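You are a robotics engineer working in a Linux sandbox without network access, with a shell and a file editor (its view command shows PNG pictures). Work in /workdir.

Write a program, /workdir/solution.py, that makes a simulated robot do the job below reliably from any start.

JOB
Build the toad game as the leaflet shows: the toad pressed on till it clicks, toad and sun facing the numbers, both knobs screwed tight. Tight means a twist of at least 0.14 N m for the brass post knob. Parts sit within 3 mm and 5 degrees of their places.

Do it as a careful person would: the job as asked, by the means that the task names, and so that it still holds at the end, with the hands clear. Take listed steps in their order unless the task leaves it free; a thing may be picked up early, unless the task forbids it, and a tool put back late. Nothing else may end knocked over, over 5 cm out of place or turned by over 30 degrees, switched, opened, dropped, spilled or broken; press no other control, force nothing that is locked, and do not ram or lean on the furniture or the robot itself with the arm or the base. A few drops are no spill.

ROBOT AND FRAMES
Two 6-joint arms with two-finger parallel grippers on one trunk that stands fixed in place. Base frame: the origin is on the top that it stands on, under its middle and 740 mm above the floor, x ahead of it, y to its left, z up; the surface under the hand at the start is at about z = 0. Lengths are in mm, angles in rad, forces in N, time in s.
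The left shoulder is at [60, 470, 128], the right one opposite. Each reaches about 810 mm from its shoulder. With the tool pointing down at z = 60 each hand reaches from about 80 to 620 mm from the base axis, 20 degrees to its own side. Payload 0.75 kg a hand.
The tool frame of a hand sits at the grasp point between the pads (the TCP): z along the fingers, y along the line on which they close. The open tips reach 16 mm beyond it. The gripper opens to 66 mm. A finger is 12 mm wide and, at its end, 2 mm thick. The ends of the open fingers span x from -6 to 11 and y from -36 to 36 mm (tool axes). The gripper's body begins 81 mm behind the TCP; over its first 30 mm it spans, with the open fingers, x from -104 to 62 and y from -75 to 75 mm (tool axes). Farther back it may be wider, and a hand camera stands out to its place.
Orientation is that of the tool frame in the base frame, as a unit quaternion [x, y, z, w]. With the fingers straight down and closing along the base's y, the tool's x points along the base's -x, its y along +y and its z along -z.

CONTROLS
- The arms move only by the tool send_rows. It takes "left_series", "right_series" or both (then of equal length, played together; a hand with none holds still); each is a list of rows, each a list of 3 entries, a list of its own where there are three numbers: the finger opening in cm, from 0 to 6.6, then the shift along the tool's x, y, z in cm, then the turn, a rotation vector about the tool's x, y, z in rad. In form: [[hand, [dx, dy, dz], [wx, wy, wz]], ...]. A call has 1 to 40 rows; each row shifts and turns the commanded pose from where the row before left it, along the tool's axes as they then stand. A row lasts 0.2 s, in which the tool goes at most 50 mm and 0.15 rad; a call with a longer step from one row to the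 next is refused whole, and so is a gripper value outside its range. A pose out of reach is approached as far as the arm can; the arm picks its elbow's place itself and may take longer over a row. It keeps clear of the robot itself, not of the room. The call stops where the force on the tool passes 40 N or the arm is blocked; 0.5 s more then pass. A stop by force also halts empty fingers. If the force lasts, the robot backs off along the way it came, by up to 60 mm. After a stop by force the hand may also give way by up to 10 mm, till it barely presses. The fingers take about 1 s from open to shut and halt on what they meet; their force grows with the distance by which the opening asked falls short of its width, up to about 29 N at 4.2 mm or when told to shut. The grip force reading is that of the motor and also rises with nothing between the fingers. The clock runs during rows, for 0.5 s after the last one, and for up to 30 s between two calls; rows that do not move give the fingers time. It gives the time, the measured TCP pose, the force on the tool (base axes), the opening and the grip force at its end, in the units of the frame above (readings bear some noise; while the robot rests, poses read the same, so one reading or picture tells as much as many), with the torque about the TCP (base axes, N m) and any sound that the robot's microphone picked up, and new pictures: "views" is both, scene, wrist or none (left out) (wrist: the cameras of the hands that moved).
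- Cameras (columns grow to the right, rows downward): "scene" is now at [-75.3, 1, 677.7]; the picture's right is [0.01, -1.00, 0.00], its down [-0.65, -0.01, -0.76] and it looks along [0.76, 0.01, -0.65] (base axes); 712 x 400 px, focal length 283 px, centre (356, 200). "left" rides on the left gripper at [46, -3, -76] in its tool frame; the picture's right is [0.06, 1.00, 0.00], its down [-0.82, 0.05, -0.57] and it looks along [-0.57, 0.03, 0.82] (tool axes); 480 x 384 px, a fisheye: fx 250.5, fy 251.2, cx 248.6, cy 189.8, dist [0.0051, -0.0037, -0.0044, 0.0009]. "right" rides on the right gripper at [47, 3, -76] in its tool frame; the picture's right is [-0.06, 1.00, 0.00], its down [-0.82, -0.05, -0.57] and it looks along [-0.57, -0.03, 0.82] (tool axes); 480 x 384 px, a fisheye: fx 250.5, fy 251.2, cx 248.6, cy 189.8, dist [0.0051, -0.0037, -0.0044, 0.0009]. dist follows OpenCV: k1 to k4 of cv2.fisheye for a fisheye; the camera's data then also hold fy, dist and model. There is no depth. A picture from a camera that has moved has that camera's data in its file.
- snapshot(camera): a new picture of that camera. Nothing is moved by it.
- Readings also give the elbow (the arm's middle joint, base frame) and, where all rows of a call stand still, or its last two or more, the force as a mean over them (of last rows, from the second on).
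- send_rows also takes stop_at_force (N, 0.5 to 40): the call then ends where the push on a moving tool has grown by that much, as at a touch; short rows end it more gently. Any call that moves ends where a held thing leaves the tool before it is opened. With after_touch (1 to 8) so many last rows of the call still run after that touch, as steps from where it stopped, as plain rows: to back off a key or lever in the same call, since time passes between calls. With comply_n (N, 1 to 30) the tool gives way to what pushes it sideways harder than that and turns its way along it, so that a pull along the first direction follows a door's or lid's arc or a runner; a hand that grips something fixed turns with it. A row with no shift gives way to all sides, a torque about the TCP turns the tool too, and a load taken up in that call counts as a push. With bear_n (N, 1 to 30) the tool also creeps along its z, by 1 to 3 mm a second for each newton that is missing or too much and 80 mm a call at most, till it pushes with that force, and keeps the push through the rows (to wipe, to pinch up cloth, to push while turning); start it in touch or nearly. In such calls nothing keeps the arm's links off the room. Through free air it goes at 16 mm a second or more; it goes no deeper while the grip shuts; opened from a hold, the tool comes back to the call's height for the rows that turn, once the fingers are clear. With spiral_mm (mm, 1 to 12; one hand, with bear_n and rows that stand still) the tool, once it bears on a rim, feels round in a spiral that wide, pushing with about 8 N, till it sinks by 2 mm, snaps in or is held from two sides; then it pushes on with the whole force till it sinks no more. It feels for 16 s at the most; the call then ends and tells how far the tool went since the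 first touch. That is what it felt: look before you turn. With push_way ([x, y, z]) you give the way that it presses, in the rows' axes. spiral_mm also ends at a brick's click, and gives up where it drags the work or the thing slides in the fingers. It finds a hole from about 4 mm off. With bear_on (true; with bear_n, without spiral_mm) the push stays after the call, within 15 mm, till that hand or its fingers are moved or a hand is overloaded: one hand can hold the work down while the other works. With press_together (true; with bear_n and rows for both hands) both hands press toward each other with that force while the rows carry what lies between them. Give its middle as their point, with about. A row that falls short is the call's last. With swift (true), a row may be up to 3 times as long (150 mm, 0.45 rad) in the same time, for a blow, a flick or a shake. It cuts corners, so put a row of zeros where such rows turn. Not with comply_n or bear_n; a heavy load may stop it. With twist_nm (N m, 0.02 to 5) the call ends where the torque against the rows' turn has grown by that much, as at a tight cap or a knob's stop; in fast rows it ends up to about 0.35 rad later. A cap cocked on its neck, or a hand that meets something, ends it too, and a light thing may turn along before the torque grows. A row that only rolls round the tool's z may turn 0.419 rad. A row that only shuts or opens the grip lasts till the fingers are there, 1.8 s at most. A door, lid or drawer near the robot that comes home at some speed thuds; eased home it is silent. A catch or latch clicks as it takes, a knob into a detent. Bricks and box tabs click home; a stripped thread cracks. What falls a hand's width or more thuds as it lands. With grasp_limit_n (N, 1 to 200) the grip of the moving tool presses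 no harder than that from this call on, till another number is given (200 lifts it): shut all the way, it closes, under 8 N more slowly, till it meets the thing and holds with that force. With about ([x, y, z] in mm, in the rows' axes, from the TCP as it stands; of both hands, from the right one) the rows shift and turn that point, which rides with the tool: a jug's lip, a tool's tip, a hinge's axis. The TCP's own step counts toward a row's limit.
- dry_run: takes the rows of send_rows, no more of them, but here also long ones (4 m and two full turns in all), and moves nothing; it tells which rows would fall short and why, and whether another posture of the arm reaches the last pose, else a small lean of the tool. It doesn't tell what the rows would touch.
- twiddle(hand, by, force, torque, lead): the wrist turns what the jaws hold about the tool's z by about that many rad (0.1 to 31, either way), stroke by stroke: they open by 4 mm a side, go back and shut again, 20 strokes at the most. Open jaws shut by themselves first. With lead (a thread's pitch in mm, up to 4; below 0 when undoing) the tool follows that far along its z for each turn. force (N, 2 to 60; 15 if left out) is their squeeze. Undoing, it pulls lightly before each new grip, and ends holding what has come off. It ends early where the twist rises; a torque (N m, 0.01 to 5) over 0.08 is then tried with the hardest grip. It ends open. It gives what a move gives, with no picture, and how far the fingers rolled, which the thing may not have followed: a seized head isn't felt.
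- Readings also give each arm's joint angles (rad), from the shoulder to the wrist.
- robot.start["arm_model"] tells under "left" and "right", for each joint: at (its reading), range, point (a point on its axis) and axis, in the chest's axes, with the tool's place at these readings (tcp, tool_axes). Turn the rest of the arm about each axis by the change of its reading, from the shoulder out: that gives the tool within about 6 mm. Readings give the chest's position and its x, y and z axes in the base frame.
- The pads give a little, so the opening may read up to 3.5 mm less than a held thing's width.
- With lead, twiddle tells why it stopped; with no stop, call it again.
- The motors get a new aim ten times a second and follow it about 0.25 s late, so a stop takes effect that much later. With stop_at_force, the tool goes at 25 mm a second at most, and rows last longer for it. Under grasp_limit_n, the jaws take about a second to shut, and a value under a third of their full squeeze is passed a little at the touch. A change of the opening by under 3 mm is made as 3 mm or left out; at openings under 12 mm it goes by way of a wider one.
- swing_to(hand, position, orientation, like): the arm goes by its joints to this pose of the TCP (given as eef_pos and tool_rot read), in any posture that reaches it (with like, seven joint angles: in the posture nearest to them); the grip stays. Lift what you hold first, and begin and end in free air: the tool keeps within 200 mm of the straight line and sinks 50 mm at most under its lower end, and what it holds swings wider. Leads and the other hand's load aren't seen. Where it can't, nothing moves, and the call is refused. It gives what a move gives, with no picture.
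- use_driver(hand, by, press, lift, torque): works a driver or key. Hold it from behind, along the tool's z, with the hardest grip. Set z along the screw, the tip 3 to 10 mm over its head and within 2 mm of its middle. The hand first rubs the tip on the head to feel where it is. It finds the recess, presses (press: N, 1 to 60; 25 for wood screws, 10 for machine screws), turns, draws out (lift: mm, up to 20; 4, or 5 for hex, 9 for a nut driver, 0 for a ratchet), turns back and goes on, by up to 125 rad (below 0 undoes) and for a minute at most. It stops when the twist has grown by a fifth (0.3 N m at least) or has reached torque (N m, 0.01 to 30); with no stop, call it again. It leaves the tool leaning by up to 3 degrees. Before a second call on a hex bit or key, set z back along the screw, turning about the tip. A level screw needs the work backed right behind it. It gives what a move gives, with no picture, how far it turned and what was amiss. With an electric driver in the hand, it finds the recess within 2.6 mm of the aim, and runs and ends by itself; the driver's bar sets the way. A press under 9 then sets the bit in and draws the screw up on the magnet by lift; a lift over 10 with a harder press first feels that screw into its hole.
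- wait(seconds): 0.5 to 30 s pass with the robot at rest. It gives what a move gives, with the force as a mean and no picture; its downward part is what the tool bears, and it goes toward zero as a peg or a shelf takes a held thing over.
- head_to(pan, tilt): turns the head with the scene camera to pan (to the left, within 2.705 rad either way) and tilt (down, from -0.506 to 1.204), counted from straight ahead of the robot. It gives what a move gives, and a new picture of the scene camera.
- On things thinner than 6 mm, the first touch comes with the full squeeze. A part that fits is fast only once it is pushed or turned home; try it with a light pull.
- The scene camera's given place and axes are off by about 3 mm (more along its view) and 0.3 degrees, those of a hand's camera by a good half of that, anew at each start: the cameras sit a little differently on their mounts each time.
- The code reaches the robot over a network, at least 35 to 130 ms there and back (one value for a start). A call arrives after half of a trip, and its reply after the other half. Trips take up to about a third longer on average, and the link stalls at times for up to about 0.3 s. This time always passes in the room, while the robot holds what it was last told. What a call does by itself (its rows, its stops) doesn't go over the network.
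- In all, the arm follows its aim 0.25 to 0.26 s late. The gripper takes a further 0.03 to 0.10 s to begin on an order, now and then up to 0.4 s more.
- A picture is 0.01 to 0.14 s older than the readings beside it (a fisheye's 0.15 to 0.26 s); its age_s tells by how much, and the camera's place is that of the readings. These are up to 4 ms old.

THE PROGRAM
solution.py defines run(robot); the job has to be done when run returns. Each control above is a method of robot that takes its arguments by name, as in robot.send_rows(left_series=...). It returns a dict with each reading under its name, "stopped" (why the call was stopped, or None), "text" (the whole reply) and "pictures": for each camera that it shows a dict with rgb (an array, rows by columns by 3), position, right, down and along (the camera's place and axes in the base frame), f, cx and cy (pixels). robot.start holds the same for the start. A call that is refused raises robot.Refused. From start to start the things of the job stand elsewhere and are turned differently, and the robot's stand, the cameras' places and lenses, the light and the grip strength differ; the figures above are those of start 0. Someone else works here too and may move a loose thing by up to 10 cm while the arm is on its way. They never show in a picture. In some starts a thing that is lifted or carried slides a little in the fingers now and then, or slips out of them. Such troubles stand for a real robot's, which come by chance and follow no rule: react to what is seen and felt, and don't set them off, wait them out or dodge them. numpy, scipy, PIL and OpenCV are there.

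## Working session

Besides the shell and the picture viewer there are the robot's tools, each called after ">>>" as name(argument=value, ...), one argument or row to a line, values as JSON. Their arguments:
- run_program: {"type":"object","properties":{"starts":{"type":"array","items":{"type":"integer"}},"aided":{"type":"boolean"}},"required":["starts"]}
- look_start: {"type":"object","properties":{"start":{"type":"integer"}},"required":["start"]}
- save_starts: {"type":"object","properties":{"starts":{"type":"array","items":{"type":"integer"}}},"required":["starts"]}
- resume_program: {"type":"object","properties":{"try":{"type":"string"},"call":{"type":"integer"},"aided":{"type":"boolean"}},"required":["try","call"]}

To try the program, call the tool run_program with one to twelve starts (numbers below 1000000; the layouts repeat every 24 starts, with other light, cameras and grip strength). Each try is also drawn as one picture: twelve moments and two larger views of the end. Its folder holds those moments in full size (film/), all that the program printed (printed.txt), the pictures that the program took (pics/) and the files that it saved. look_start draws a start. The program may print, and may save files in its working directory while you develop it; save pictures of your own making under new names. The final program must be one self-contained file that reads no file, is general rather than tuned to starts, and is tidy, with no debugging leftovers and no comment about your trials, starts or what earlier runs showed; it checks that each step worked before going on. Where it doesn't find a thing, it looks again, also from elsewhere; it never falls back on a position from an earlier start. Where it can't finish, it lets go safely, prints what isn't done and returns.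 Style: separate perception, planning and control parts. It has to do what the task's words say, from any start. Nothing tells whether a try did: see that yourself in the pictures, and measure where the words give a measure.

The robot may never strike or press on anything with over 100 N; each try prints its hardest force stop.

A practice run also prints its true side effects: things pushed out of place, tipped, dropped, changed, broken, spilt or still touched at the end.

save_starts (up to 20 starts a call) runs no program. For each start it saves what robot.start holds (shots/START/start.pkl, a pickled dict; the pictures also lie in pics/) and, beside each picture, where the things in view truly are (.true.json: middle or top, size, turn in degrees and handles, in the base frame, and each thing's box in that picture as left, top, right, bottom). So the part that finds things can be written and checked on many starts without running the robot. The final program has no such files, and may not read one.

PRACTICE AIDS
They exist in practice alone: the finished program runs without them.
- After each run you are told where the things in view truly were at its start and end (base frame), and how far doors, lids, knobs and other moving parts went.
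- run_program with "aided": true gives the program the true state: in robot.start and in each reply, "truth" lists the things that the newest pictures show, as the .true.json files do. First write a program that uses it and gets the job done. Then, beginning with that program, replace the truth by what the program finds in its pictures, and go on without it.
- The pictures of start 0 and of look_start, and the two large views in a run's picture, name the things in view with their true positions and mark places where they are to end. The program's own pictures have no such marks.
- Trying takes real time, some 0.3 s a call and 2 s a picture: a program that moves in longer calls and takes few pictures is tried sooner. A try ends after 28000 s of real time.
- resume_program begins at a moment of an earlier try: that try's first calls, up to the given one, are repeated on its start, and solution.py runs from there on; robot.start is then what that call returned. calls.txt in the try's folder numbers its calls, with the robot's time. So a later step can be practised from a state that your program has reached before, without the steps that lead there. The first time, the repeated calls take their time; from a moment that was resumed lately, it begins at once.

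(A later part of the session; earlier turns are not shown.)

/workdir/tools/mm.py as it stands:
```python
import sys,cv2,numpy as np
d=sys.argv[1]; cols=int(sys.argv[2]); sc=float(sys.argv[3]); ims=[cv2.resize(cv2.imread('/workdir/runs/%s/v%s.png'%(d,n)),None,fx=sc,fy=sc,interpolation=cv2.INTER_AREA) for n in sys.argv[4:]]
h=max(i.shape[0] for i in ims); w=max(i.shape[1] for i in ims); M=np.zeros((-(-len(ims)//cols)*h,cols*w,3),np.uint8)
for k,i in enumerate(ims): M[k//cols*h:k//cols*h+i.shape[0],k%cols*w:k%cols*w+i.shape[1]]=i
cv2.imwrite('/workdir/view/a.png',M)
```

```bash
cd /workdir; cat src/b_models.py; cat tools/hook.py
```

```text
# =============================================================================
# MODELS: each thing stands on z = 0 of its own frame; the game's front is -y
# =============================================================================
SIGNS = (1, -1)
HALF_TURN = turn(EZ, math.pi)
FLOOR_Z, LEDGE_Z, WALL_Z, POST_Z, STUD_Z = 10.0, 58.0, 66.0, 106.0, 117.0
TRAY_Z, RIM_Z, DECK_REST_Z, WHEEL_HUB_Z = 5.0, 12.0, 23.0, 10.8
POSTS = [np.array([122.0 * a, 98.0 * b]) for a in SIGNS for b in SIGNS]
RACKS = {"sun board": (122,), "side board": (76, 30), "divider": (-16, -62)}


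def cabinet_shape():
    def wood(xs, ys, zs, side=1):
        return box(np.multiply(xs, side), ys, zs, "wood")

    solids = [wood((-100, 100), (-78, 78), (0, FLOOR_Z)), wood((-134, 134), (86.2, 110), (0, WALL_Z)),
              wood((-110.2, 110.2), (78, 86.2), (0, LEDGE_Z)), wood((-110.2, 110.2), (-110, -78), (0, 30)),
              wood((-110.2, 110.2), (-110, -86.2), (LEDGE_Z, WALL_Z))]
    upper = (WALL_Z, POST_Z)
    for side in SIGNS:
        solids += [wood(*ranges, side) for ranges in (
            ((110.2, 134), (-110, 86.2), (0, WALL_Z)), ((100, 110.2), (-86.2, 78), (0, LEDGE_Z)),
            ((110.2, 118.5), (86.2, 95.6), upper), ((125.5, 134), (86.2, 94), upper),
            ((117, 134), (94, 110), upper), ((110.2, 117), (102.6, 110), upper),
            ((110.2, 118.5), (-94, -86.2), upper), ((125.5, 134), (-94, -86.2), upper), ((110.2, 134), (-110, -94), upper))]
        for rib in ((26, 30.6), (39.6, 44)):
            solids += [wood(rib, (68.4, 78), (FLOOR_Z, 50), side), wood(rib, (-78, -68.4), (FLOOR_Z, 30), side)]
        solids.append(lathe([(2.8, POST_Z), (2.8, STUD_Z - 1.5), (1.8, STUD_Z - 0.5)], "brass", shift(124.6 * side, 101), sides=12))
    return Shape(solids, 2.5)


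def deck_shape():
    peg = [(a * half, 30 + b * half, z) for a in SIGNS for b in SIGNS for half, z in ((7, 8), (7, 18.2), (5.7, 19.8))]
    solids = [box((-109, 109), (-85, 85), (0, 8), "green"), Solid(peg, "brass")]
    for side in SIGNS:
        solids += [lathe([(2.9, 8), (2.9, 15.8), (1.9, 17)], "brass", shift(x * side, -45), sides=12) for x in (44, 96)]
        xs = (21.5 * side, 25.5 * side)
        solids.append(box(xs, (-54, -36), (8, 23.2), "brass"))
        prong = ((3.1, 23.2), (9, 23.2), (9, 33.8), (5.9, 33.8), (3.1, 28.5))
        solids += [Solid([(x, y * half - 45, z) for x in xs for y, z in prong], "brass") for half in SIGNS]
    holes = [(70 * a, 45 * b, 15.8, 0, 8) for a in SIGNS for b in SIGNS] + [(0, -45, 17.7, 0, 8)]
    return Shape(solids, 2.0, holes)


def board_shape(length, heights, colour, dome=None, prints=()):
    """A board as it shows, which is a little less than its size, for its edges are rounded."""
    solids, height = [box((-length / 2, length / 2), (-3, 3), heights, colour), *prints], heights[1]
    for angles in np.linspace(0, math.pi / 2, 13)[np.add.outer((0, 4, 8), range(5))] if dome else ():
        outline = [(side * dome[0] * math.cos(a), height + dome[1] * math.sin(a)) for a in angles for side in SIGNS]
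        solids.append(prism(outline, (-3, 3), colour))
    return Shape(solids, 2.0, symmetries=() if prints else [HALF_TURN])


def toad_shape():
    def lump(radii, centre, pitch_deg=0, colour="brass"):
        return ellipsoid(radii, colour, shift(*centre) @ turn(EX, pitch_deg * DEG))

    solids = [lathe([(22.6, 0), (22.6, 15.7)], "brass", sides=32), lump((17.4, 21.6, 13.6), (0, 3.1, 28.9), -34),
              lump((15.6, 12.7, 5.8), (0, -15, 47.2), -29), lump((14.4, 9.1, 4.8), (0, -19.8, 33.9), 19),
              lump((12, 8.9, 4.9), (0, -17, 41.4), colour="dark")]
    for side in SIGNS:
        solids += [lump((5.9, 12.2, 6.4), (16.9 * side, 7, 19.9)), lump((4.5, 4.5, 10.4), (11.7 * side, -12.8, 22)),
                   lump((4.3, 3.9, 4.2), (9.7 * side, -10.7, 52.2))]
    return Shape(solids, 2.0)


def wheel_shape():
    hub = shift(z=WHEEL_HUB_Z)
    solids = [lathe([(2.2, -31), (2.2, 31)], "chrome", hub @ turn(EY, math.pi / 2), sides=12)]
    solids += [box((-18.9, 18.9), (-13.9, 13.9), (-1.4, 1.4), "yellow", place=hub @ turn(EX, side * math.pi / 4)) for side in SIGNS]
    rolls = combos(hub, turns(EX, 90), inv(hub), turns(EZ, 180))
    return Shape(solids, 1.5, symmetries=rolls[1:], marks=[(24 * side, 0, WHEEL_HUB_Z) for side in SIGNS])


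def bridge_shape():
    solids = [lathe([(7.35, 0), (7.35, 12.8)], "chrome", shift(26 * side), sides=16) for side in SIGNS]
    angles = np.linspace(0, math.pi, 17)
    for a, b in zip(angles, angles[1:]):
        outline = [((27.6 + k) * math.cos(t), 12.1 + (22.9 + k) * math.sin(t)) for t in (a, b) for k in (-1.6, 1.6)]
        solids.append(prism(outline, (-5.9, 5.9), "chrome"))
    return Shape(solids, 1.5, symmetries=[HALF_TURN])


def knob_shape():
    dome = [(12.6 * math.cos(a), 12.1 + 6.6 * math.sin(a)) for a in np.linspace(0, 1.35, 5)]
    solids = [lathe([(12.9, 2.5), (12.9, 12.1)], "brass"), lathe(dome, "brass"), lathe([(9.4, 0), (9.4, 2.5)], "brass")]
    return Shape(solids, 1.5, symmetries=turns(EZ, 15)[1:], marks=[(0, 0, 0), (0, 0, 9)])


def tray_shape(extras):
    def outline(inset):
        return [(a * 116 + (14 - inset) * math.cos(t), b * 136 + (14 - inset) * math.sin(t))
                for k, (a, b) in enumerate(((1, 1), (-1, 1), (-1, -1), (1, -1))) for t in (k + np.linspace(0, 1, 3)) * math.pi / 2]

    outer, inner = outline(0), outline(3)
    solids = [Solid([(x, y, z) for x, y in inner for z in (0, TRAY_Z)], "grey", edges=False)]
    for k in range(len(outer)):
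        solids.append(Solid([(*rim[j], z) for rim in (outer, inner) for j in (k - 1, k) for z in (0, RIM_Z)], "grey"))
    return Shape(solids + extras, 4.0)


def leaflet_shape():
    panel = shift(0, -92, 2) @ turn(EX, -29.6 * DEG)
    solids = [box((-210, 210), (-96, 96), (0, 1.5), "paper"), box((-210, 210), (-1, 1), (0, 302), "paper", place=panel)]
    for side in SIGNS:
        strut = [(126 * side + t, y, z) for t in SIGNS for y, z in ((-88, 1.5), (84, 1.5), (28, 208))]
        solids.append(Solid(apply(inv(panel), strut), "paper", panel))
    return Shape(solids, 6.0)


def finger_solids(opening):
    """Both fingers in the tool frame."""
    def inner(z):
        return 0.1 * (14 - z)

    sections = ((14, (1, 11.3), 1.3), (-15, (-9, 17.6), 9), (-40, (-17.8, 22.6), 14.5), (-57, (-23, 22.6), 16))
    blade = [(x, inner(z) + t, z) for z, xs, thickness in sections for x in xs for t in (0, thickness)]
    lobe = [(20.5 + x, inner(z - 52) + t, z - 52) for x, z in ring(9.3, 12) for t in (0, 16.5)]
    root = [(x, y, z) for x in (-16, 21.4) for z in (-80, -58) for y in (inner(z), 25)]
    return [Solid(np.add(corners, (0, opening / 2, 0)) * (1, side, 1), "dark", edges=corners is blade)
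            for corners in (blade, lobe, root) for side in SIGNS]


@functools.cache
def hand_shape(opening):
    body = [((-22, 28), (-72, 72), (-112, -80)), ((-30, 24), (-30, 30), (-225, -112)), ((-104, -30), (-23, 23), (-148, -104))]
    return Shape(finger_solids(opening) + [box(*ranges, "dark", edges=False) for ranges in body], 3.0)


SUN = lathe([(18.5, 3), (18.5, 3.05)], "yellow", shift(z=57.5) @ turn(EX, math.pi / 2))
LUGS = [box((54 * a, 66 * a), (y + 3.6 * b, y + 9.6 * b), (TRAY_Z, 19), "pale")
        for ys in RACKS.values() for y in ys for a in SIGNS for b in SIGNS]
BARS = [box((30 * side, 40 * side), (-25, 125), (TRAY_Z, DECK_REST_Z), "pale") for side in SIGNS]
SHAPES = {
    "cabinet": cabinet_shape(), "deck": deck_shape(), "toad": toad_shape(), "wheel": wheel_shape(),
    "bridge": bridge_shape(), "knob": knob_shape(), "leaflet": leaflet_shape(),
    "divider": board_shape(153.6, (0.6, 46), "pale"), "side board": board_shape(185, (1.5, 39.2), "red", (50, 14)),
    "sun board": board_shape(232, (0.7, 39.6), "cream", (72, 66), [SUN]),
    "board tray": tray_shape(LUGS), "deck tray": tray_shape(BARS),
}
SHAPES["full board tray"] = tray_shape([Solid(solid.corners, solid.colour, shift(0, y, TRAY_Z)) for kind, ys in RACKS.items()
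                                        for y in ys for solid in SHAPES[kind].solids if solid is not SUN])

# The leaflet's steps in their order: the part, what it goes on, its places there, and the heights over them at which it may catch.
Step = collections.namedtuple("Step", "kind base places lips")
STEPS = [
    Step("divider", "cabinet", [flat(35 * side, 0, math.pi / 2, FLOOR_Z) for side in SIGNS], (48, 20)),
    Step("deck", "cabinet", [shift(z=LEDGE_Z)], (48, 8)),
    Step("toad", "deck", [shift(0, 30, 8)], (12,)),
    Step("wheel", "deck", [shift(0, -45, 14.8)], (19,)),
    Step("bridge", "deck", [shift(70 * side, -45, 8) for side in SIGNS], (9,)),
    Step("sun board", "cabinet", [shift(0, 99.1, WALL_Z)], (40,)),
    Step("side board", "cabinet", [flat(122 * side, 0, math.pi / 2, WALL_Z) for side in SIGNS], (40,)),
    Step("knob", "cabinet", [shift(124.6 * side, 101, POST_Z) for side in SIGNS], (12,)),
]

UPPER_ARM_SHAPE = Shape([box((-24, 24), (-24, 24), (0, 300), "dark", edges=False), box((-30, 90), (-42, 42), (265, 335), "dark", edges=False)], 30)
FOREARM_SHAPE = Shape([box((-half, half), (-half, half), zs, "dark", edges=False) for half, zs in ((38, (0, 80)), (24, (80, 190)), (38, (190, 330)))], 30)
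OPEN, PAD = 66.0, np.array([3.0, 0.0, 8.0])
UPPER_ARM, FOREARM, HAND = (60.0, 0.0, 300.0), 300.0, 199.7
JOINT_AXES = (EZ, EY, EY, EZ, EY, EZ)
JOINT_LOW = np.array([-2.9, -1.7, 0.6, -2.9, 0.2, -2.92])
JOINT_HIGH = np.array([2.9, 1.15, 2.95, 2.9, 2.1, 2.92])
JOINT_WEIGHT = np.array([550.0, 500.0, 400.0, 200.0, 220.0, 110.0])


class Linkage:
    """The kinematics of one arm; all methods take stacks of joint vectors or poses too."""

    def __init__(self, shoulder):
        self.shoulder = np.asarray(shoulder, float)
        mirror = -np.sign(shoulder[1])
        self.signs = np.array([mirror, 1, 1, mirror, 1, mirror])
        self.lengths = [pose(position=p) for p in (shoulder, 0 * EZ, UPPER_ARM, FOREARM * EZ, 0 * EZ, 0 * EZ)]

    def frames(self, q):
        T, frames = np.eye(4), []
        for k, axis in enumerate(JOINT_AXES):
            T = T @ self.lengths[k] @ turn(axis, self.signs[k] * q[..., k])
            frames.append(T)
        return frames + [T @ shift(z=HAND)]

    def tool(self, q):
        return self.frames(q)[-1]

    @staticmethod
    def outreach(q):
        """How far the wrist stands out from the shoulder's upright axis."""
        return UPPER_ARM[0] * np.cos(q[..., 1]) + UPPER_ARM[2] * np.sin(q[..., 1]) + FOREARM * np.sin(q[..., 1] + q[..., 2])

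    def joints(self, T, limited=True):
        """The elbow-up joint angles for tool poses; nan where there are none."""
        R = T[..., :3, :3]
        wrist = T[..., :3, 3] - HAND * R[..., 2] - self.shoulder
        upper, knee = norm(UPPER_ARM), math.atan2(UPPER_ARM[0], UPPER_ARM[2])
        cosine = (np.sum(wrist ** 2, axis=-1) - upper ** 2 - FOREARM ** 2) / (2 * upper * FOREARM)
        bend = np.arccos(np.clip(cosine, -1, 1))
        heading = np.arctan2(wrist[..., 1], wrist[..., 0])
        lean = (np.arctan2(np.hypot(wrist[..., 0], wrist[..., 1]), wrist[..., 2])
                - np.arctan2(FOREARM * np.sin(bend), upper + FOREARM * np.cos(bend)))
        M = (turn(EY, -lean - bend) @ turn(EZ, -heading))[..., :3, :3] @ R
        q = self.signs * np.stack([heading, lean - knee, bend + knee, np.arctan2(M[..., 1, 2], M[..., 0, 2]),
                                   np.arccos(np.clip(M[..., 2, 2], -1, 1)), np.arctan2(M[..., 2, 1], -M[..., 2, 0])], axis=-1)
        if limited:
            q[np.any((q < JOINT_LOW) | (q > JOINT_HIGH), axis=-1)] = np.nan
        return q
# ---- development hooks
import builtins,pickle,time,sys,io,os,glob,json,traceback
np.set_printoptions(suppress=True,precision=2,linewidth=200)
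G=globals(); DEV=dict(robot=None,calls=0,t=0.0,t0=time.time(),n=0,truth={},log=None)
def log(*a):
    if DEV['log'] is None: DEV['log']=open('log.txt','a') if DEV['robot'] is not None else sys.stdout
    builtins.print('[%d %.0f %.0f]'%(DEV['calls'],DEV['t'],time.time()-DEV['t0']),*a,file=DEV['log'],flush=True)
class Pk(pickle.Pickler):
    def persistent_id(s,o):
        if isinstance(o,type) and G.get(o.__name__) is o and o.__module__==Scene.__module__: return ('g',o.__name__)
        if isinstance(o,Shape):
            for k,v in SHAPES.items():
                if v is o: return ('s',k)
            if o is UPPER_ARM_SHAPE: return ('g','UPPER_ARM_SHAPE')
            if o is FOREARM_SHAPE: return ('g','FOREARM_SHAPE')
            if len(o.solids)==9: return ('h',int(round(2*np.abs(o.solids[0].corners[:,1]).min())))
        if isinstance(o,Proxy): return ('r',)
class Upk(pickle.Unpickler):
    def persistent_load(s,p):
        return G[p[1]] if p[0]=='g' else SHAPES[p[1]] if p[0]=='s' else hand_shape(p[1]) if p[0]=='h' else DEV['robot']
def _pic_get(s): d=dict(s.__dict__); d['_maps']={}; d.pop('tone'); return d
def _pic_set(s,d): s.__dict__.update(d); s.tone=cv2.GaussianBlur(np.sqrt(s.rgb.astype(np.float32)/255+0.02),(0,0),0.6)
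Picture.__getstate__=_pic_get; Picture.__setstate__=_pic_set
def _view_get(s): d=dict(s.__dict__); d['blind']=(np.packbits(s.blind>0),s.blind.shape); return d
def _view_set(s,d): s.__dict__.update(d); s.blind=np.unpackbits(d['blind'][0])[:np.prod(d['blind'][1])].reshape(d['blind'][1])
View.__getstate__=_view_get; View.__setstate__=_view_set
def _arm_get(s): d=dict(s.__dict__); d['_blinds']={}; return d
Arm.__getstate__=_arm_get
def dump(name,o):
    with open(name+'.pkl','wb') as f: Pk(f).dump(o)
def load(name):
    with open(name if name.endswith('.pkl') else name+'.pkl','rb') as f: return Upk(f).load()
KN={'toad game cabinet':'cabinet','cream sun board':'sun board','red side board':'side board','pale divider':'divider','green deck':'deck','yellow paddle wheel':'wheel','chrome bridge':'bridge','brass toad':'toad','brass post knob':'knob','toad game leaflet':'leaflet'}
class Proxy:
    def __init__(s,r): s._r=r; s.start=r.start; s.Refused=r.Refused; DEV['robot']=s; s.last=r.start
    def __getattr__(s,name):
        f=getattr(s._r,name)
        def call(**k):
            DEV['calls']+=1
            r=f(**k); s.last=r
            if 't' in r: DEV['t']=r['t']
            if r.get('truth'): DEV['truth']=r['truth']
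            if r.get('stopped') or name in('twiddle',) or any(w in r.get('text','').lower() for w in('heard',)): log('REPLY',name,r.get('stopped'),'|',[l for l in r['text'].split('\n') if not l.startswith(('left_','right_','chest','head','t:'))])
            return r
        return call
def draw(view,s=2,gamma=0.75,roi=None,items=None,col=(0,255,255),blind=False):
    im=(255*(view.picture.rgb[:,:,::-1]/255.)**gamma).astype(np.uint8)
    if blind: im[view.blind>0,2]+=40
    im=cv2.resize(im,None,fx=s,fy=s,interpolation=cv2.INTER_CUBIC)
    for it in items if items is not None else [i for i in view.items if isinstance(i,Thing)]:
        idx,_=view.edges(it); u=np.round((view.pixels(apply(it.T,it.shape.point[idx]))+0.5)*s-0.5).astype(int)
        u=u[(u[:,0]>=0)&(u[:,1]>=0)&(u[:,0]<im.shape[1]-1)&(u[:,1]<im.shape[0]-1)]
        for dx in range(1+(s>3)):
            for dy in range(1+(s>3)): im[u[:,1]+dy,u[:,0]+dx]=col
    if roi is not None:
        x,y,w,h=[int(v) for v in roi]; o=np.zeros((h*s,w*s,3),np.uint8); x=max(x,0);y=max(y,0); c=im[y*s:(y+h)*s,x*s:(x+w)*s]; o[:c.shape[0],:c.shape[1]]=c; im=o
    return im
def montage(ims,cols,f='/workdir/view/a.png',labels=None):
    h=max(i.shape[0] for i in ims); w=max(i.shape[1] for i in ims); rows=(len(ims)+cols-1)//cols
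    M=np.zeros((rows*h,cols*w,3),np.uint8)
    for k,i in enumerate(ims):
        M[k//cols*h:k//cols*h+i.shape[0],k%cols*w:k%cols*w+i.shape[1]]=i
        if labels: cv2.putText(M,str(labels[k]),(k%cols*w+4,k//cols*h+14),cv2.FONT_HERSHEY_SIMPLEX,0.5,(0,255,0),1)
    cv2.imwrite(f,M)
def P(T): return '(%.1f %.1f %.1f | %.1f %.1f %.1f)'%(*T[:3,3],*Rotation.from_matrix(T[:3,:3]).as_euler('xyz',degrees=True))
def S(step): return '(%.2f %.2f %.2f | %.2f %.2f %.2f)'%(*step[:3],*(step[3:]/DEG))
def wrap_method(cls,name,after=None,before=None):
    f=cls.__dict__[name]; static=isinstance(f,staticmethod); f=f.__func__ if static else f
    def g(*a,**k):
        if before: before(*a,**k)
        r=f(*a,**k)
        if after: after(r,*a,**k)
        return r
    setattr(cls,name,staticmethod(g) if static else g)
def true_of(thing):
    c=[t for t in DEV['truth'].get('things',[]) if KN.get(t['name'],'tray') in thing.kind] if isinstance(DEV['truth'],dict) else [t for t in DEV['truth'] if KN.get(t['name'],'tray') in thing.kind]
    return min(c,key=lambda t:norm(np.subtract(t['centre'],thing.middle))) if c else None
def resume(robot,path):
    robot=Proxy(robot); J=load('/workdir/runs/'+path); DEV['calls']=int(path.split('/c')[-1]); DEV['t']=robot.start['t']
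    if not isinstance(J,Job):
        J.station.__dict__.setdefault('sounds',''); J=Job(J.station,J.planner); J.parts=J.scene.all(*[s.kind for s in STEPS]); J.site=J.scene.one('cabinet').T
    DEV['J']=J
    J.planner.__dict__.setdefault('random',np.random.default_rng(0))
    for a in J.station.arms:
        if 'bias' not in a.__dict__: a.__dict__.pop('lags',0); a.bias=np.zeros(6)
        a.__dict__.setdefault('tare',np.eye(4)); a.note(robot.start)
    return J
def fresh(robot):
    st=Station(Proxy(robot),Scene()); DEV['J']=Job(st,Planner(st.scene,st.arms)); return DEV['J']
def truth():
    t=DEV['truth']; return t.get('things',[]) if isinstance(t,dict) else t
def TR(*kinds):
    for th in DEV['J'].scene.all(*kinds):
        t=true_of(th)
        if t: log('  true',th.kind,t['centre'],t['yaw'],t['tilt'],t['foot_top_z'],'believed',P(th.T),np.round(th.middle))
def mark(J): dump('c%d'%DEV['calls'],J); log('CHECKPOINT')
PICS=[]
def shot(v,label='',thing=None,size=None):
    im=draw(v,2,items=[i for i in v.items if isinstance(i,Thing) and i.kind!='leaflet']); cv2.putText(im,'%d %s'%(DEV['calls'],label),(4,16),0,0.55,(0,255,0),1); cv2.imwrite('v%03d.png'%DEV['calls'],im)
DEPTH={'divider':48,'deck':48,'toad':12,'wheel':10,'bridge':9,'sun board':40,'side board':40,'knob':12.5}

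def MS(spot,th):
    d=spot.misses(th); return 'x %.1f..%.1f y %.1f..%.1f z %.1f..%.1f'%tuple(np.c_[d.min(0),d.max(0)].ravel())
def G2(g): return 'pad%s lean%.0f w%.0f'%(np.round(apply(g.pose,PAD)).astype(int),math.degrees(math.acos(np.clip(-g.pose[2,2],-1,1))),g.width)
CUR={}
def verbose():
    G['print']=lambda *a:(log('PRINT',*a),sys.stdout.write('[%d] '%DEV['calls']+' '.join(map(str,a))+'\n'))
    wrap_method(Router,'route',lambda r,s,*a:log('ROUTE',s.thing.kind,r.hold.arm.side,r.way,'%.1f'%r.cost,G2(r.hold.grasp),P(r.target),r.taker and G2(r.taker.grasp)))
    wrap_method(Fitter,'insert',before=lambda s,th,spot,lips:CUR.update(spot=spot),after=lambda r,s,th,spot,lips:log('INSERTED',th.kind,MS(spot,th)))
    wrap_method(Fitter,'watch',before=lambda s,th,*a:CUR.update(pre=MS(CUR['spot'],th)),after=lambda r,s,th,*a:log('watch',CUR['pre'],'|',MS(CUR['spot'],th),np.round(s.scene.evidence(r[-2:],th),2)))
    wrap_method(Fitter,'observe',lambda r,s,th,spot,*a,**k:log('observed',len(r),MS(spot,th),S(step_between(shift(*PAD),th.carrier.link.T)),spot.base and np.round(s.scene.evidence(r,spot.base),2)))
    wrap_method(Fitter,'lower',lambda r,s,th,T,*a,**k:log('lowered',S(step_between(T,th.carrier.arm.T)),th.carrier.arm.force))
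    wrap_method(Fitter,'check_sight',lambda r,s,th,views:(log('sight',th.kind,r,np.round(s.scene.evidence(views,th),2),P(th.T),MS(CUR['spot'],th) if CUR.get('seat') else ''),r or TR(th.kind)))
    wrap_method(Fitter,'check_seat',before=lambda *a:CUR.update(seat=1),after=lambda r,s,th,spot:(CUR.update(seat=0),TR(th.kind,'cabinet')))
    wrap_method(Scene,'find_in_hand',before=lambda s,th,v:CUR.update(ih=th.in_hand),after=lambda r,s,th,v:log('in hand',S(step_between(CUR['ih'],th.in_hand))))
    wrap_method(Scene,'search',lambda r,s,th,views,*a:log('search',th.kind,r,P(th.T),np.round(s.evidence(views,th),2)))
    wrap_method(Scene,'find_near',lambda r,s,th,view:log('find_near',th.kind,r,P(th.T),np.round(s.evidence([view],th),2)))
    wrap_method(Planner,'next_pull',lambda r,s,goal:log('pull',len(r[0]),P(r[0][-1]),'goal',P(goal),'crowd %.0f'%s.crowding(r[0]).max(),[P(g) for g in r[1]]))
    wrap_method(Scout,'check_table',lambda r,s:log('table',[(t.kind,np.round(s.scene.evidence([VIEWS[-1][1]],t)[0],2).item()) for t in s.scene.all(*FURNITURE,'leaflet')]))
    wrap_method(Fastener,'stroke',lambda r,s,arm,k,spot,gently:(log('stroke',r,'%.1f'%spot.misses(k)[0,2],gently),TR('knob')))
    wrap_method(Fastener,'tighten',lambda r,s,arm:log('tighten',r,'%.2f'%arm.twist))
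    wrap_method(Job,'survey',lambda r,s:TR(*SHAPES))
    wrap_method(Job,'persist',before=lambda s,action,*a:(log('=====',action.__name__,a and a[0].kind),action.__name__!='survey' and mark(s)))
    wrap_method(Station,'set_fingers',lambda r,s,arms,o:log('fingers',o,[a.opening for a in arms]) if o==0 else 0)
    def keep(r,s,*a): VIEWS.append((DEV['calls'],r)); flush(3)
    wrap_method(Station,'look',keep)
VIEWS=[]
def flush(n=0):
    while len(VIEWS)>n:
        c,v=VIEWS.pop(0); dump('v%03d'%c,v); cv2.imwrite('v%03d.png'%c,LAST.pop(id(v)) if id(v) in LAST else v.picture.rgb[:,:,::-1])
LAST={}
def _rf(r,s,views,*a,**k):
    for c,v in VIEWS:
        if any(v is w for w in views):
            im=draw(v,2,items=[i for i in v.items if isinstance(i,Thing) and i.kind!='leaflet']); cv2.putText(im,str(c),(4,16),0,0.55,(0,255,0),1); LAST[id(v)]=im
wrap_method(Scene,'refine',_rf)
def guarded(f):
    def run(robot):
        try: f(robot)
        except Exception: log(traceback.format_exc()[-900:]); print('CRASH'); mark(DEV['J'])
        finally: flush()
    return run
def finish(J,skip=False):
    try:
        if not skip: J.build()
        else:
            for step in STEPS:
                if J.open_places[step.kind] and (step.kind!='toad' or not any(k.middle[1]>100 for k in J.scene.all('knob'))): J.take_step(step)
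                while J.open_places[step.kind]: J.persist(J.build_in,step)
    except Trouble as e: print('Stopped',e)
    J.persist(J.clear_hands); print('open',{k:len(v) for k,v in J.open_places.items() if v},'calls',DEV['calls'],'t %.0f'%DEV['t'],'real %.0f'%(time.time()-DEV['t0']))
def pin_all(sc):
    for st in STEPS[:7]:
        for t in sc.all(st.kind):
            if t.carrier is not None and getattr(t.carrier,'kind','')==st.base:
                b=sc.one(st.base); t.pin(Spot(b,b.T@min(st.places,key=lambda p:norm(p[:3,3]-t.link.T[:3,3]))))
```

```bash
cd /workdir; cat runs/043_start124/log.txt | cut -c1-200 | grep -v "^\[[0-9 ]*\] *true\|CHECKP" | awk -F'[][ ]' '($2>=300 && $2<=700)'
```

```text
[301 526 613] sight knob True [0.86 0.86] (373.4 92.9 90.8 | 0.5 -0.2 -30.2) 
[304 534 623] in hand (-0.20 -1.65 -0.04 | -4.32 2.04 -0.63)
[304 534 623] sight knob True [0.85 0.84] (372.5 92.2 92.3 | -4.1 2.9 -31.0) 
[304 534 623] observed 2 x 1.6..2.0 y -2.4..-1.7 z 25.9..26.0 (0.36 -0.73 -3.08 | 0.39 2.73 0.84) [0.94 0.96]
[307 540 632] lowered (0.77 -0.02 -1.36 | 0.12 0.16 0.16) [-0.3 -0.2  3.2]
[310 544 637] ROUTE knob left fit 1.9 pad[ 0 -3 12] lean0 w25 (334.1 182.7 106.0 | -0.0 -0.0 0.4) None
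[315 559 650] sight knob True [0.83 0.85] (373.2 95.4 66.1 | -0.3 -0.0 -30.2) 
[318 562 653] sight knob True [0.81 0.89] (373.3 94.8 66.2 | -0.3 -0.0 -30.1) 
[322 567 657] fingers 0 [25.9]
[325 570 661] sight knob True [0.87 0.86] (373.5 96.4 89.6 | 1.9 0.1 -29.8) 
[325 570 661] ROUTE knob left fit 0.3 pad[ 1 -3 10] lean2 w26 (334.1 182.0 106.0 | -0.0 -0.0 -89.5) None
[328 575 670] sight knob True [0.87 0.95] (295.4 323.6 25.5 | -1.8 0.2 -29.9) 
[332 584 682] in hand (1.27 1.23 -0.45 | 1.97 -0.08 0.19)
[332 584 683] sight knob True [0.81 0.94] (293.9 323.7 25.6 | -1.9 1.0 -29.7) 
[332 584 683] observed 2 x -0.3..-0.2 y -1.7..-1.4 z 25.6..25.6 (0.65 0.57 -1.83 | -0.99 1.79 -0.21) None
[334 588 688] lowered (-0.28 -1.36 -4.17 | 0.13 0.23 -0.09) [-2.8  1.1 18.1]
[337 592 691] ===== build_in toad
[339 593 693] table [('cabinet', 0.94), ('deck tray', 0.94), ('leaflet', 0.78), ('board tray', 0.95)]
[339 593 693] ROUTE toad right fit 8.5 pad[ 0  0 14] lean30 w45 (406.5 59.6 66.0 | 0.0 -0.0 90.3) None
[343 602 700] sight toad True [0.64 0.9 ] (620.2 -167.5 5.0 | 0.0 -0.0 92.3) 
[346 605 703] sight toad True [0.7  0.91] (619.8 -167.6 5.0 | -0.0 -0.0 89.9) 
[350 610 708] fingers 0 [41.3]
[353 612 712] in hand (0.00 0.00 0.00 | 0.00 0.00 0.00)
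[353 612 713] sight toad True [0.68 0.91] (617.1 -170.3 26.0 | 0.6 2.9 94.4) 
[353 612 713] ROUTE toad right fit 7.1 pad[ 1  1 12] lean31 w41 (405.0 59.3 66.0 | 0.0 0.0 91.9) None
[356 619 722] in hand (0.00 0.00 0.00 | 0.00 0.00 0.00)
[356 619 722] sight toad True [0.62 0.93] (401.6 61.3 90.9 | -0.5 -0.3 93.2) 
[363 630 742] in hand (0.00 0.00 0.00 | 0.00 0.00 0.00)
[363 630 743] sight toad True [0.68 0.93] (401.7 62.8 89.5 | 0.5 -2.9 93.9) 
[363 630 743] observed 3 x 1.6..5.3 y 3.0..6.2 z 21.7..24.5 (0.70 0.11 -1.40 | 4.70 -1.13 -4.92) [0.94 0.95]
[370 640 756] watch x -1.6..-1.4 y 0.7..0.8 z 12.0..12.5 | x -1.7..-1.7 y 0.9..1.0 z 11.8..12.7 [0.67 0.92]
[377 646 767] watch x -1.6..-1.5 y 0.9..1.0 z 11.2..11.9 | x -2.1..-1.5 y -0.0..0.6 z 11.5..12.0 [0.66 0.92]
[384 652 778] watch x -1.9..-1.6 y 0.7..0.9 z 10.5..10.9 | x -1.8..-1.1 y 0.7..1.3 z 10.9..11.2 [0.66 0.92]
[385 655 781] lowered (-0.97 1.73 0.25 | -0.39 -0.11 -0.35) [ -4.9 -11.3  -2.6]
[389 657 788] watch x -2.0..-1.9 y 0.6..0.6 z 4.1..4.6 | x -1.3..-1.0 y 0.1..0.3 z 4.2..4.7 [0.72 0.91]
[390 659 791] REPLY send_rows None | ["right joints allow a turn about the tool's z of: [5.061, -0.873]", 'heard: snap']
[390 659 791] lowered (1.65 0.45 -2.18 | -0.39 0.50 -0.80) [-0.1  3.   7.8]
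[390 659 791] INSERTED toad x -0.7..-0.2 y -0.7..-0.3 z -0.2..0.9
[396 664 797] watch x -0.7..-0.2 y -0.7..-0.3 z -0.2..0.9 | x -0.4..-0.2 y 0.1..0.3 z -0.1..0.5 [0.73 0.91]
[396 664 798] sight toad True [0.74 0.91] (405.7 58.4 66.3 | 0.4 0.2 89.5) x -0.6..-0.1 y -0.0..0.4 z -0.1..0.5
[408 689 821] ===== build_in wheel
[410 690 823] table [('cabinet', 0.95), ('deck tray', 0.94), ('leaflet', 0.78), ('board tray', 0.94)]
[410 690 826] ROUTE wheel right rest 16.8 pad[ 0 -8 19] lean46 w3 (425.0 2.5 66.0 | 0.0 0.0 -90.0) None
[414 702 835] sight wheel True [0.88 0.58] (621.5 -287.1 5.0 | -0.0 -0.0 -70.5) 
[417 705 838] sight wheel True [0.87 0.69] (621.1 -287.1 5.0 | -0.0 -0.0 -70.4) 
[421 709 843] fingers 0 [1.9]
[424 712 847] sight wheel True [0.78 0.95] (625.6 -285.3 31.0 | -0.3 -1.3 -68.6) 
[424 712 850] ROUTE wheel right rest 12.4 pad[ 0 -9 19] lean47 w2 (422.5 7.5 66.0 | 0.0 0.0 -90.0) None
[428 725 865] sight wheel True [0.79 0.97] (424.1 11.3 92.9 | 0.9 1.1 -88.9) 
[432 733 875] sight wheel True [0.8  0.93] (424.3 9.9 93.9 | 2.1 1.0 -89.7) 
[432 733 875] observed 2 x -7.8..-7.8 y -0.2..-0.1 z 27.1..28.1 (1.54 -0.50 1.48 | 0.08 -1.15 -1.38) [0.92 0.96]
[435 738 880] lowered (0.16 -2.93 -0.21 | 0.83 -0.06 0.09) [-0.1  0.9  2.7]
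[438 741 884] ROUTE wheel left fit 4.6 pad[ 0  0 13] lean20 w22 (481.3 58.8 73.0 | -0.0 0.1 90.3) None
[442 747 888] sight wheel True [0.91 0.96] (428.1 2.0 66.0 | -0.1 0.1 -90.4) 
[445 750 892] sight wheel True [0.93 0.85] (428.2 1.7 66.2 | -0.1 0.1 -90.4) 
[448 754 895] PRINT Trouble: the hand did not get round the wheel.
[453 758 899] table [('cabinet', 0.93), ('deck tray', 0.93), ('leaflet', 0.79), ('board tray', 0.94)]
[453 758 899] ROUTE wheel left fit 4.7 pad[ 0  0 13] lean20 w22 (481.9 59.1 72.8 | -0.0 -0.0 90.4) None
[457 762 903] sight wheel True [0.91 0.94] (428.3 1.7 66.1 | -0.0 0.1 -90.4) 
[460 765 906] sight wheel True [0.93 0.69] (427.0 2.0 66.2 | -0.1 0.1 -90.9) 
[464 770 911] fingers 0 [20.4]
[467 772 916] sight wheel True [0.91 0.51] (424.8 0.2 88.5 | 0.2 -0.2 -91.6) 
[467 772 916] ROUTE wheel left fit 2.1 pad[ 1  1 11] lean20 w20 (481.8 58.8 73.0 | 0.0 -0.0 -89.8) None
[470 776 921] sight wheel True [0.92 0.88] (480.0 57.0 105.8 | -0.5 0.3 -90.4) 
[477 791 941] in hand (-0.37 -0.46 0.49 | 0.71 -0.33 0.15)
[477 791 941] sight wheel True [0.83 0.88] (480.2 56.0 106.0 | 0.2 0.2 -90.2) 
[477 791 942] observed 3 x 2.3..2.3 y -1.5..-1.1 z 33.1..33.2 (0.09 0.95 -0.12 | -0.28 -0.01 0.80) [0.91 0.93]
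[484 799 952] watch x 1.9..1.9 y -1.3..-1.2 z 22.5..22.5 | x 1.7..1.7 y -1.1..-1.1 z 22.9..23.0 [0.78 0.73]
[491 805 961] watch x -0.2..-0.2 y -1.2..-1.2 z 19.4..19.6 | x 0.2..0.2 y -0.6..-0.6 z 19.5..19.6 [0.84 0.83]
[492 808 963] lowered (1.22 -0.29 -1.47 | 0.19 0.14 0.06) [ 8.4 -8.   0.8]
[496 810 967] watch x 0.7..0.7 y 0.3..0.3 z 13.7..13.9 | x 0.6..0.6 y 0.4..0.4 z 13.6..13.7 [0.83 0.79]
[497 813 970] lowered (1.96 -0.93 -2.21 | -0.03 0.11 0.22) [ 1.9 -0.7  7. ]
[497 813 970] INSERTED wheel x 1.1..1.1 y 0.9..1.0 z 0.2..0.3
[503 818 977] watch x 1.1..1.1 y 0.9..1.0 z 0.2..0.3 | x 0.7..0.7 y 0.5..0.5 z 0.3..0.6 [0.85 0.83]
[503 818 978] sight wheel True [0.85 0.83] (481.4 57.9 73.4 | -0.8 0.7 -89.7) x 0.7..0.7 y 0.5..0.5 z 0.2..0.7
[503 818 978] ===== build_in bridge
[504 818 979] table [('cabinet', 0.94), ('deck tray', 0.94), ('leaflet', 0.8), ('board tray', 0.95)]
[504 818 980] ROUTE bridge left fit 2.6 pad[ 0  0 33] lean15 w12 (480.7 128.7 66.0 | 0.0 -0.0 90.4) None
[504 818 980] ROUTE bridge left fit 4.7 pad[ 0  0 33] lean33 w12 (481.6 -11.3 66.0 | 0.0 -0.0 90.4) None
[504 818 980] ROUTE bridge left hand over 42.3 pad[-26  -5   4] lean120 w15 (385.5 17.7 198.8 | -85.9 23.8 -164.2) pad[ 0  0 33] lean0 w12
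[504 818 981] ROUTE bridge left hand over 17.3 pad[-26  -5   4] lean120 w15 (386.1 15.1 190.4 | -53.1 -29.6 174.2) pad[ 0  0 33] lean30 w12
[504 818 981] ROUTE bridge left fit 2.6 pad[ 0  0 33] lean15 w12 (480.7 128.7 66.0 | 0.0 -0.0 90.4) None
[508 827 986] sight bridge True [0.78 0.96] (631.8 299.1 5.0 | -0.0 -0.0 -89.6) 
[511 830 989] sight bridge True [0.77 0.89] (631.6 298.5 5.0 | -0.0 0.0 -89.5) 
[515 835 992] fingers 0 [10.8]
[518 837 996] sight bridge True [0.77 0.81] (633.6 299.9 28.8 | 0.0 2.3 -90.2) 
[518 837 996] ROUTE bridge left fit 0.9 pad[ 1  0 36] lean16 w11 (480.5 129.2 66.0 | 0.0 0.0 -89.6) None
[521 842 1003] sight bridge True [0.83 0.54] (479.2 126.8 91.5 | -1.1 -2.8 -89.5) 
[527 858 1028] in hand (0.16 0.20 -1.09 | -0.77 -1.21 0.58)
[527 858 1029] sight bridge True [0.81 0.62] (477.2 126.9 95.1 | -1.2 -3.2 -89.0) 
[527 858 1029] observed 3 x 1.0..1.2 y -3.3..-2.6 z 26.7..30.9 (0.39 1.36 -5.50 | -0.59 -0.02 0.81) [0.92 0.91]
[533 865 1041] watch x 0.0..0.0 y -0.1..-0.1 z 11.3..11.6 | x 0.0..0.0 y -0.1..-0.0 z 11.6..11.9 [0.81 0.51]
[534 868 1044] lowered (-0.01 -0.26 -0.89 | -0.26 0.42 -0.34) [ 2.2 -0.8  2.3]
[538 870 1050] watch x 0.3..0.4 y -0.3..-0.1 z 2.6..3.3 | x 0.1..0.3 y -0.4..0.1 z 2.1..2.2 [0.85 0.48]
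[539 872 1053] lowered (0.34 -1.22 -1.99 | 0.07 -0.14 -0.11) [ 0.4 -0.3  9.1]
[539 872 1053] INSERTED bridge x 0.3..0.3 y 0.5..0.7 z -0.3..-0.2
[545 877 1061] watch x 0.3..0.3 y 0.5..0.7 z -0.3..-0.2 | x -0.2..-0.1 y 1.0..1.2 z -1.8..-0.1 [0.84 0.82]
[545 877 1062] sight bridge True [0.85 0.83] (480.7 128.5 65.2 | -0.4 2.2 -89.5) x -0.3..-0.2 y 0.8..0.8 z -2.3..0.3
[545 877 1062] ===== build_in bridge
[546 877 1064] table [('cabinet', 0.96), ('deck tray', 0.94), ('leaflet', 0.81), ('board tray', 0.94)]
[546 877 1064] ROUTE bridge left hand over 15.8 pad[26 -5  4] lean120 w15 (386.1 15.1 190.4 | -53.1 -29.6 174.2) pad[ 0  0 33] lean30 w12
[550 887 1071] sight bridge True [0.8 0.9] (693.4 353.7 10.0 | -94.2 -0.2 -104.6) 
[553 890 1074] sight bridge True [0.8  0.91] (693.7 353.5 9.3 | -94.2 0.4 -104.1) 
[557 895 1078] fingers 0 [13.9]
[560 897 1082] sight bridge True [0.89 0.92] (693.0 352.6 30.3 | -94.4 -0.3 -103.7) 
[560 897 1082] ROUTE bridge left hand over 11.8 pad[27 -4  3] lean120 w14 (386.1 15.1 190.4 | -53.1 -29.6 174.2) pad[ 0  0 33] lean30 w12
[566 920 1108] sight bridge True [0.84 0.8 ] (385.3 16.8 188.8 | -54.2 -29.8 174.8) 
[569 923 1113] sight bridge True [0.86 0.86] (384.8 16.5 188.0 | -54.3 -29.9 174.8) 
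[572 927 1117] fingers 0 [11.0]
[575 930 1121] ROUTE bridge right fit 3.1 pad[ 0  0 34] lean30 w11 (481.4 -13.2 65.9 | -0.1 0.1 -89.9) None
[579 941 1135] sight bridge True [0.88 0.81] (481.3 -11.2 91.2 | 0.3 2.3 -90.1) 
[586 951 1149] sight bridge True [0.8  0.78] (482.3 -11.8 90.9 | 0.3 3.4 -90.0) 
[586 951 1149] observed 3 x -1.0..-0.8 y 0.5..0.9 z 22.4..26.7 (-0.06 -0.47 0.03 | -0.27 3.76 -0.52) [0.92 0.91]
[593 958 1158] watch x 0.4..0.5 y -0.4..-0.2 z 12.1..12.2 | x 0.0..0.1 y -0.4..-0.2 z 12.8..13.1 [0.88 0.77]
[594 961 1161] lowered (-0.05 -0.08 0.34 | -0.17 -0.10 0.13) [2.1 1.5 1.7]
[598 963 1166] watch x -0.1..-0.0 y -0.1..0.1 z 1.6..1.7 | x 0.6..0.7 y -0.1..0.2 z -0.5..1.5 [0.9  0.78]
[599 965 1170] lowered (1.61 0.42 -2.54 | -0.26 -0.14 0.11) [11.2  8.   2.4]
[599 965 1170] INSERTED bridge x -0.2..-0.1 y 0.5..0.7 z 0.4..0.6
[605 970 1178] watch x -0.2..-0.1 y 0.5..0.7 z 0.4..0.6 | x 0.3..0.4 y 0.5..0.9 z -0.6..0.8 [0.87 0.87]
[605 970 1179] sight bridge True [0.87 0.87] (482.3 -13.2 66.3 | 0.2 -1.7 -90.2) x 0.3..0.5 y 0.6..1.0 z -0.9..1.0
[605 970 1179] ===== build_in sun board
[606 970 1181] table [('cabinet', 0.94), ('deck tray', 0.94), ('leaflet', 0.79), ('board tray', 0.95)]
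[606 970 1181] ROUTE sun board left fit 0.9 pad[ 0  0 94] lean15 w6 (337.1 58.1 66.0 | 0.0 0.0 90.3) None
[610 981 1188] sight sun board True [0.95 0.44] (392.9 356.2 5.0 | -0.0 -0.0 90.6) 
[613 984 1191] sight sun board True [0.96 0.56] (393.0 356.2 5.0 | -0.0 0.0 90.8) 
[617 989 1195] fingers 0 [5.0]
[620 992 1198] sight sun board True [0.94 0.57] (393.5 355.3 28.5 | -0.3 0.4 90.4) 
[620 992 1198] ROUTE sun board left fit 0.8 pad[ 0 -1 94] lean15 w5 (337.1 58.1 66.0 | 0.0 0.0 90.3) None
[623 997 1205] sight sun board True [0.94 0.49] (336.8 58.6 118.8 | -0.0 0.3 90.6) 
[630 1011 1226] in hand (-0.37 -0.87 -0.64 | -0.07 -0.39 -0.01)
[630 1011 1227] sight sun board True [0.89 0.8 ] (335.0 58.2 119.4 | 0.1 0.1 90.4) 
[630 1011 1227] observed 3 x 0.6..0.6 y 0.0..0.6 z 53.2..53.5 (-0.98 0.02 -0.20 | -0.29 0.28 -0.09) [0.9  0.83]
[637 1019 1239] watch x 0.4..0.4 y -1.2..-0.3 z 41.3..42.0 | x 0.3..0.3 y -0.9..-0.4 z 41.7..42.2 [0.88 0.79]
[644 1025 1248] watch x -0.4..-0.4 y 0.3..0.3 z 44.8..45.3 | x -0.4..-0.4 y -0.4..-0.3 z 45.9..46.3 [0.87 0.81]
[645 1028 1252] lowered (0.02 -0.32 -1.11 | 0.10 -0.05 0.05) [ 5.3 -7.6  1.8]
[649 1031 1259] watch x 0.4..0.4 y -0.6..-0.5 z 34.0..34.2 | x 0.0..0.0 y -0.3..-0.1 z 33.8..34.5 [0.92 0.81]
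[650 1034 1265] lowered (0.66 -0.18 -1.62 | -0.01 0.24 -0.16) [ 0.9 -1.2  6. ]
[650 1034 1265] INSERTED sun board x -0.7..-0.6 y -0.4..0.2 z -1.2..-0.3
[656 1038 1276] watch x -0.7..-0.6 y -0.4..0.2 z -1.2..-0.3 | x -0.5..-0.5 y -0.2..-0.2 z -0.8..-0.8 [0.92 0.73]
[656 1038 1277] sight sun board True [0.93 0.73] (335.9 57.1 65.4 | -0.3 -0.0 90.3) x -0.6..-0.6 y -0.5..-0.4 z -0.6..-0.5
[656 1038 1277] ===== build_in side board
[657 1038 1279] table [('cabinet', 0.94), ('deck tray', 0.94), ('leaflet', 0.8), ('board tray', 0.94)]
[657 1038 1279] ROUTE side board left fit 0.3 pad[ 0  0 41] lean0 w6 (434.9 180.0 66.0 | -0.0 0.0 -179.7) None
[657 1038 1279] ROUTE side board left hand over 10.7 pad[76  0 27] lean30 w6 (399.7 -90.6 174.4 | -20.8 -0.4 85.5) pad[ 0  0 41] lean15 w6
[657 1038 1279] ROUTE side board left fit 0.4 pad[ 0  0 41] lean0 w6 (434.9 180.0 66.0 | -0.0 0.0 -179.7) None
[657 1038 1279] ROUTE side board left hand over 10.7 pad[76  0 27] lean30 w6 (399.7 -90.6 174.4 | -20.8 -0.4 85.5) pad[ 0  0 41] lean15 w6
[657 1038 1280] ROUTE side board left fit 0.3 pad[ 0  0 41] lean0 w6 (434.9 180.0 66.0 | -0.0 0.0 -179.7) None
[661 1050 1288] sight side board True [0.95 0.93] (438.2 356.2 5.0 | -0.0 -0.0 90.5) 
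[664 1053 1292] sight side board True [0.95 0.93] (438.7 356.2 5.0 | -0.0 0.0 90.4) 
[668 1058 1295] fingers 0 [5.0]
[671 1061 1300] sight side board True [0.93 0.88] (436.9 355.6 27.5 | -0.0 1.2 90.4) 
[671 1061 1300] ROUTE side board left fit 0.4 pad[ 0  1 41] lean1 w5 (436.4 179.2 66.0 | -0.0 0.0 -0.0) None
[674 1067 1308] sight side board True [0.85 0.53] (435.0 179.5 121.4 | 0.1 3.5 -0.0) 
[680 1074 1321] sight side board True [0.85 0.85] (436.3 180.2 124.8 | -0.0 -1.5 0.0) 
[680 1074 1321] observed 3 x 2.1..2.2 y -0.9..0.0 z 56.5..61.2 (0.12 1.02 0.32 | -0.10 0.23 -0.08) [0.91 0.6 ]
[687 1082 1332] watch x -1.2..-1.1 y 0.8..1.5 z 40.7..41.1 | x -0.8..-0.8 y 1.1..1.3 z 40.8..41.3 [0.82 0.79]
[694 1088 1342] watch x -0.5..-0.5 y 0.4..0.5 z 42.6..42.7 | x 0.1..0.1 y -0.3..-0.2 z 44.0..44.0 [0.81 0.79]
[695 1091 1346] lowered (-0.07 -0.03 1.30 | 0.29 -0.23 -0.19) [-2.   1.6  0.5]
[699 1094 1354] watch x -0.3..-0.2 y -0.0..0.6 z 31.3..32.1 | x -0.9..-0.8 y 0.6..1.0 z 30.6..31.8 [0.84 0.79]
[700 1096 1359] lowered (0.46 0.34 -2.66 | 0.08 0.04 -0.18) [ 1.6 -1.4  9.8]
[700 1096 1359] INSERTED side board x 0.5..0.5 y -0.6..0.0 z 0.1..0.2
```

```bash
cd /workdir; python3 tools/mm.py 042_start130 2 0.7 43 46 36 39; ls runs/042_start130 | grep png | head -20
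```

```text
film.png
v003.png
v007.png
v011.png
v014.png
v018.png
v021.png
v025.png
v028.png
v032.png
v036.png
v039.png
v043.png
v046.png
v047.png
v051.png
v056.png
v057.png
v066.png
v072.png[ WARN:0@0.008] global loadsave.cpp:275 findDecoder imread_('/workdir/runs/042_start130/v43.png'): can't open/read file: check file path/integrity
Traceback (most recent call last):
  File "/workdir/tools/mm.py", line 2, in <module>
    d=sys.argv[1]; cols=int(sys.argv[2]); sc=float(sys.argv[3]); ims=[cv2.resize(cv2.imread('/workdir/runs/%s/v%s.png'%(d,n)),None,fx=sc,fy=sc,interpolation=cv2.INTER_AREA) for n in sys.argv[4:]]
                                                                      ~~~~~~~~~~^^^^^^^^^^^^^^^^^^^^^^^^^^^^^^^^^^^^^^^^^^^^^^^^^^^^^^^^^^^^^^^^^^^^^^^^^^^^^^^^^^^^^^^^^^^^
cv2.error: OpenCV(4.12.0) /io/opencv/modules/imgproc/src/resize.cpp:4208: error: (-215:Assertion failed) !ssize.empty() in function 'resize'
```

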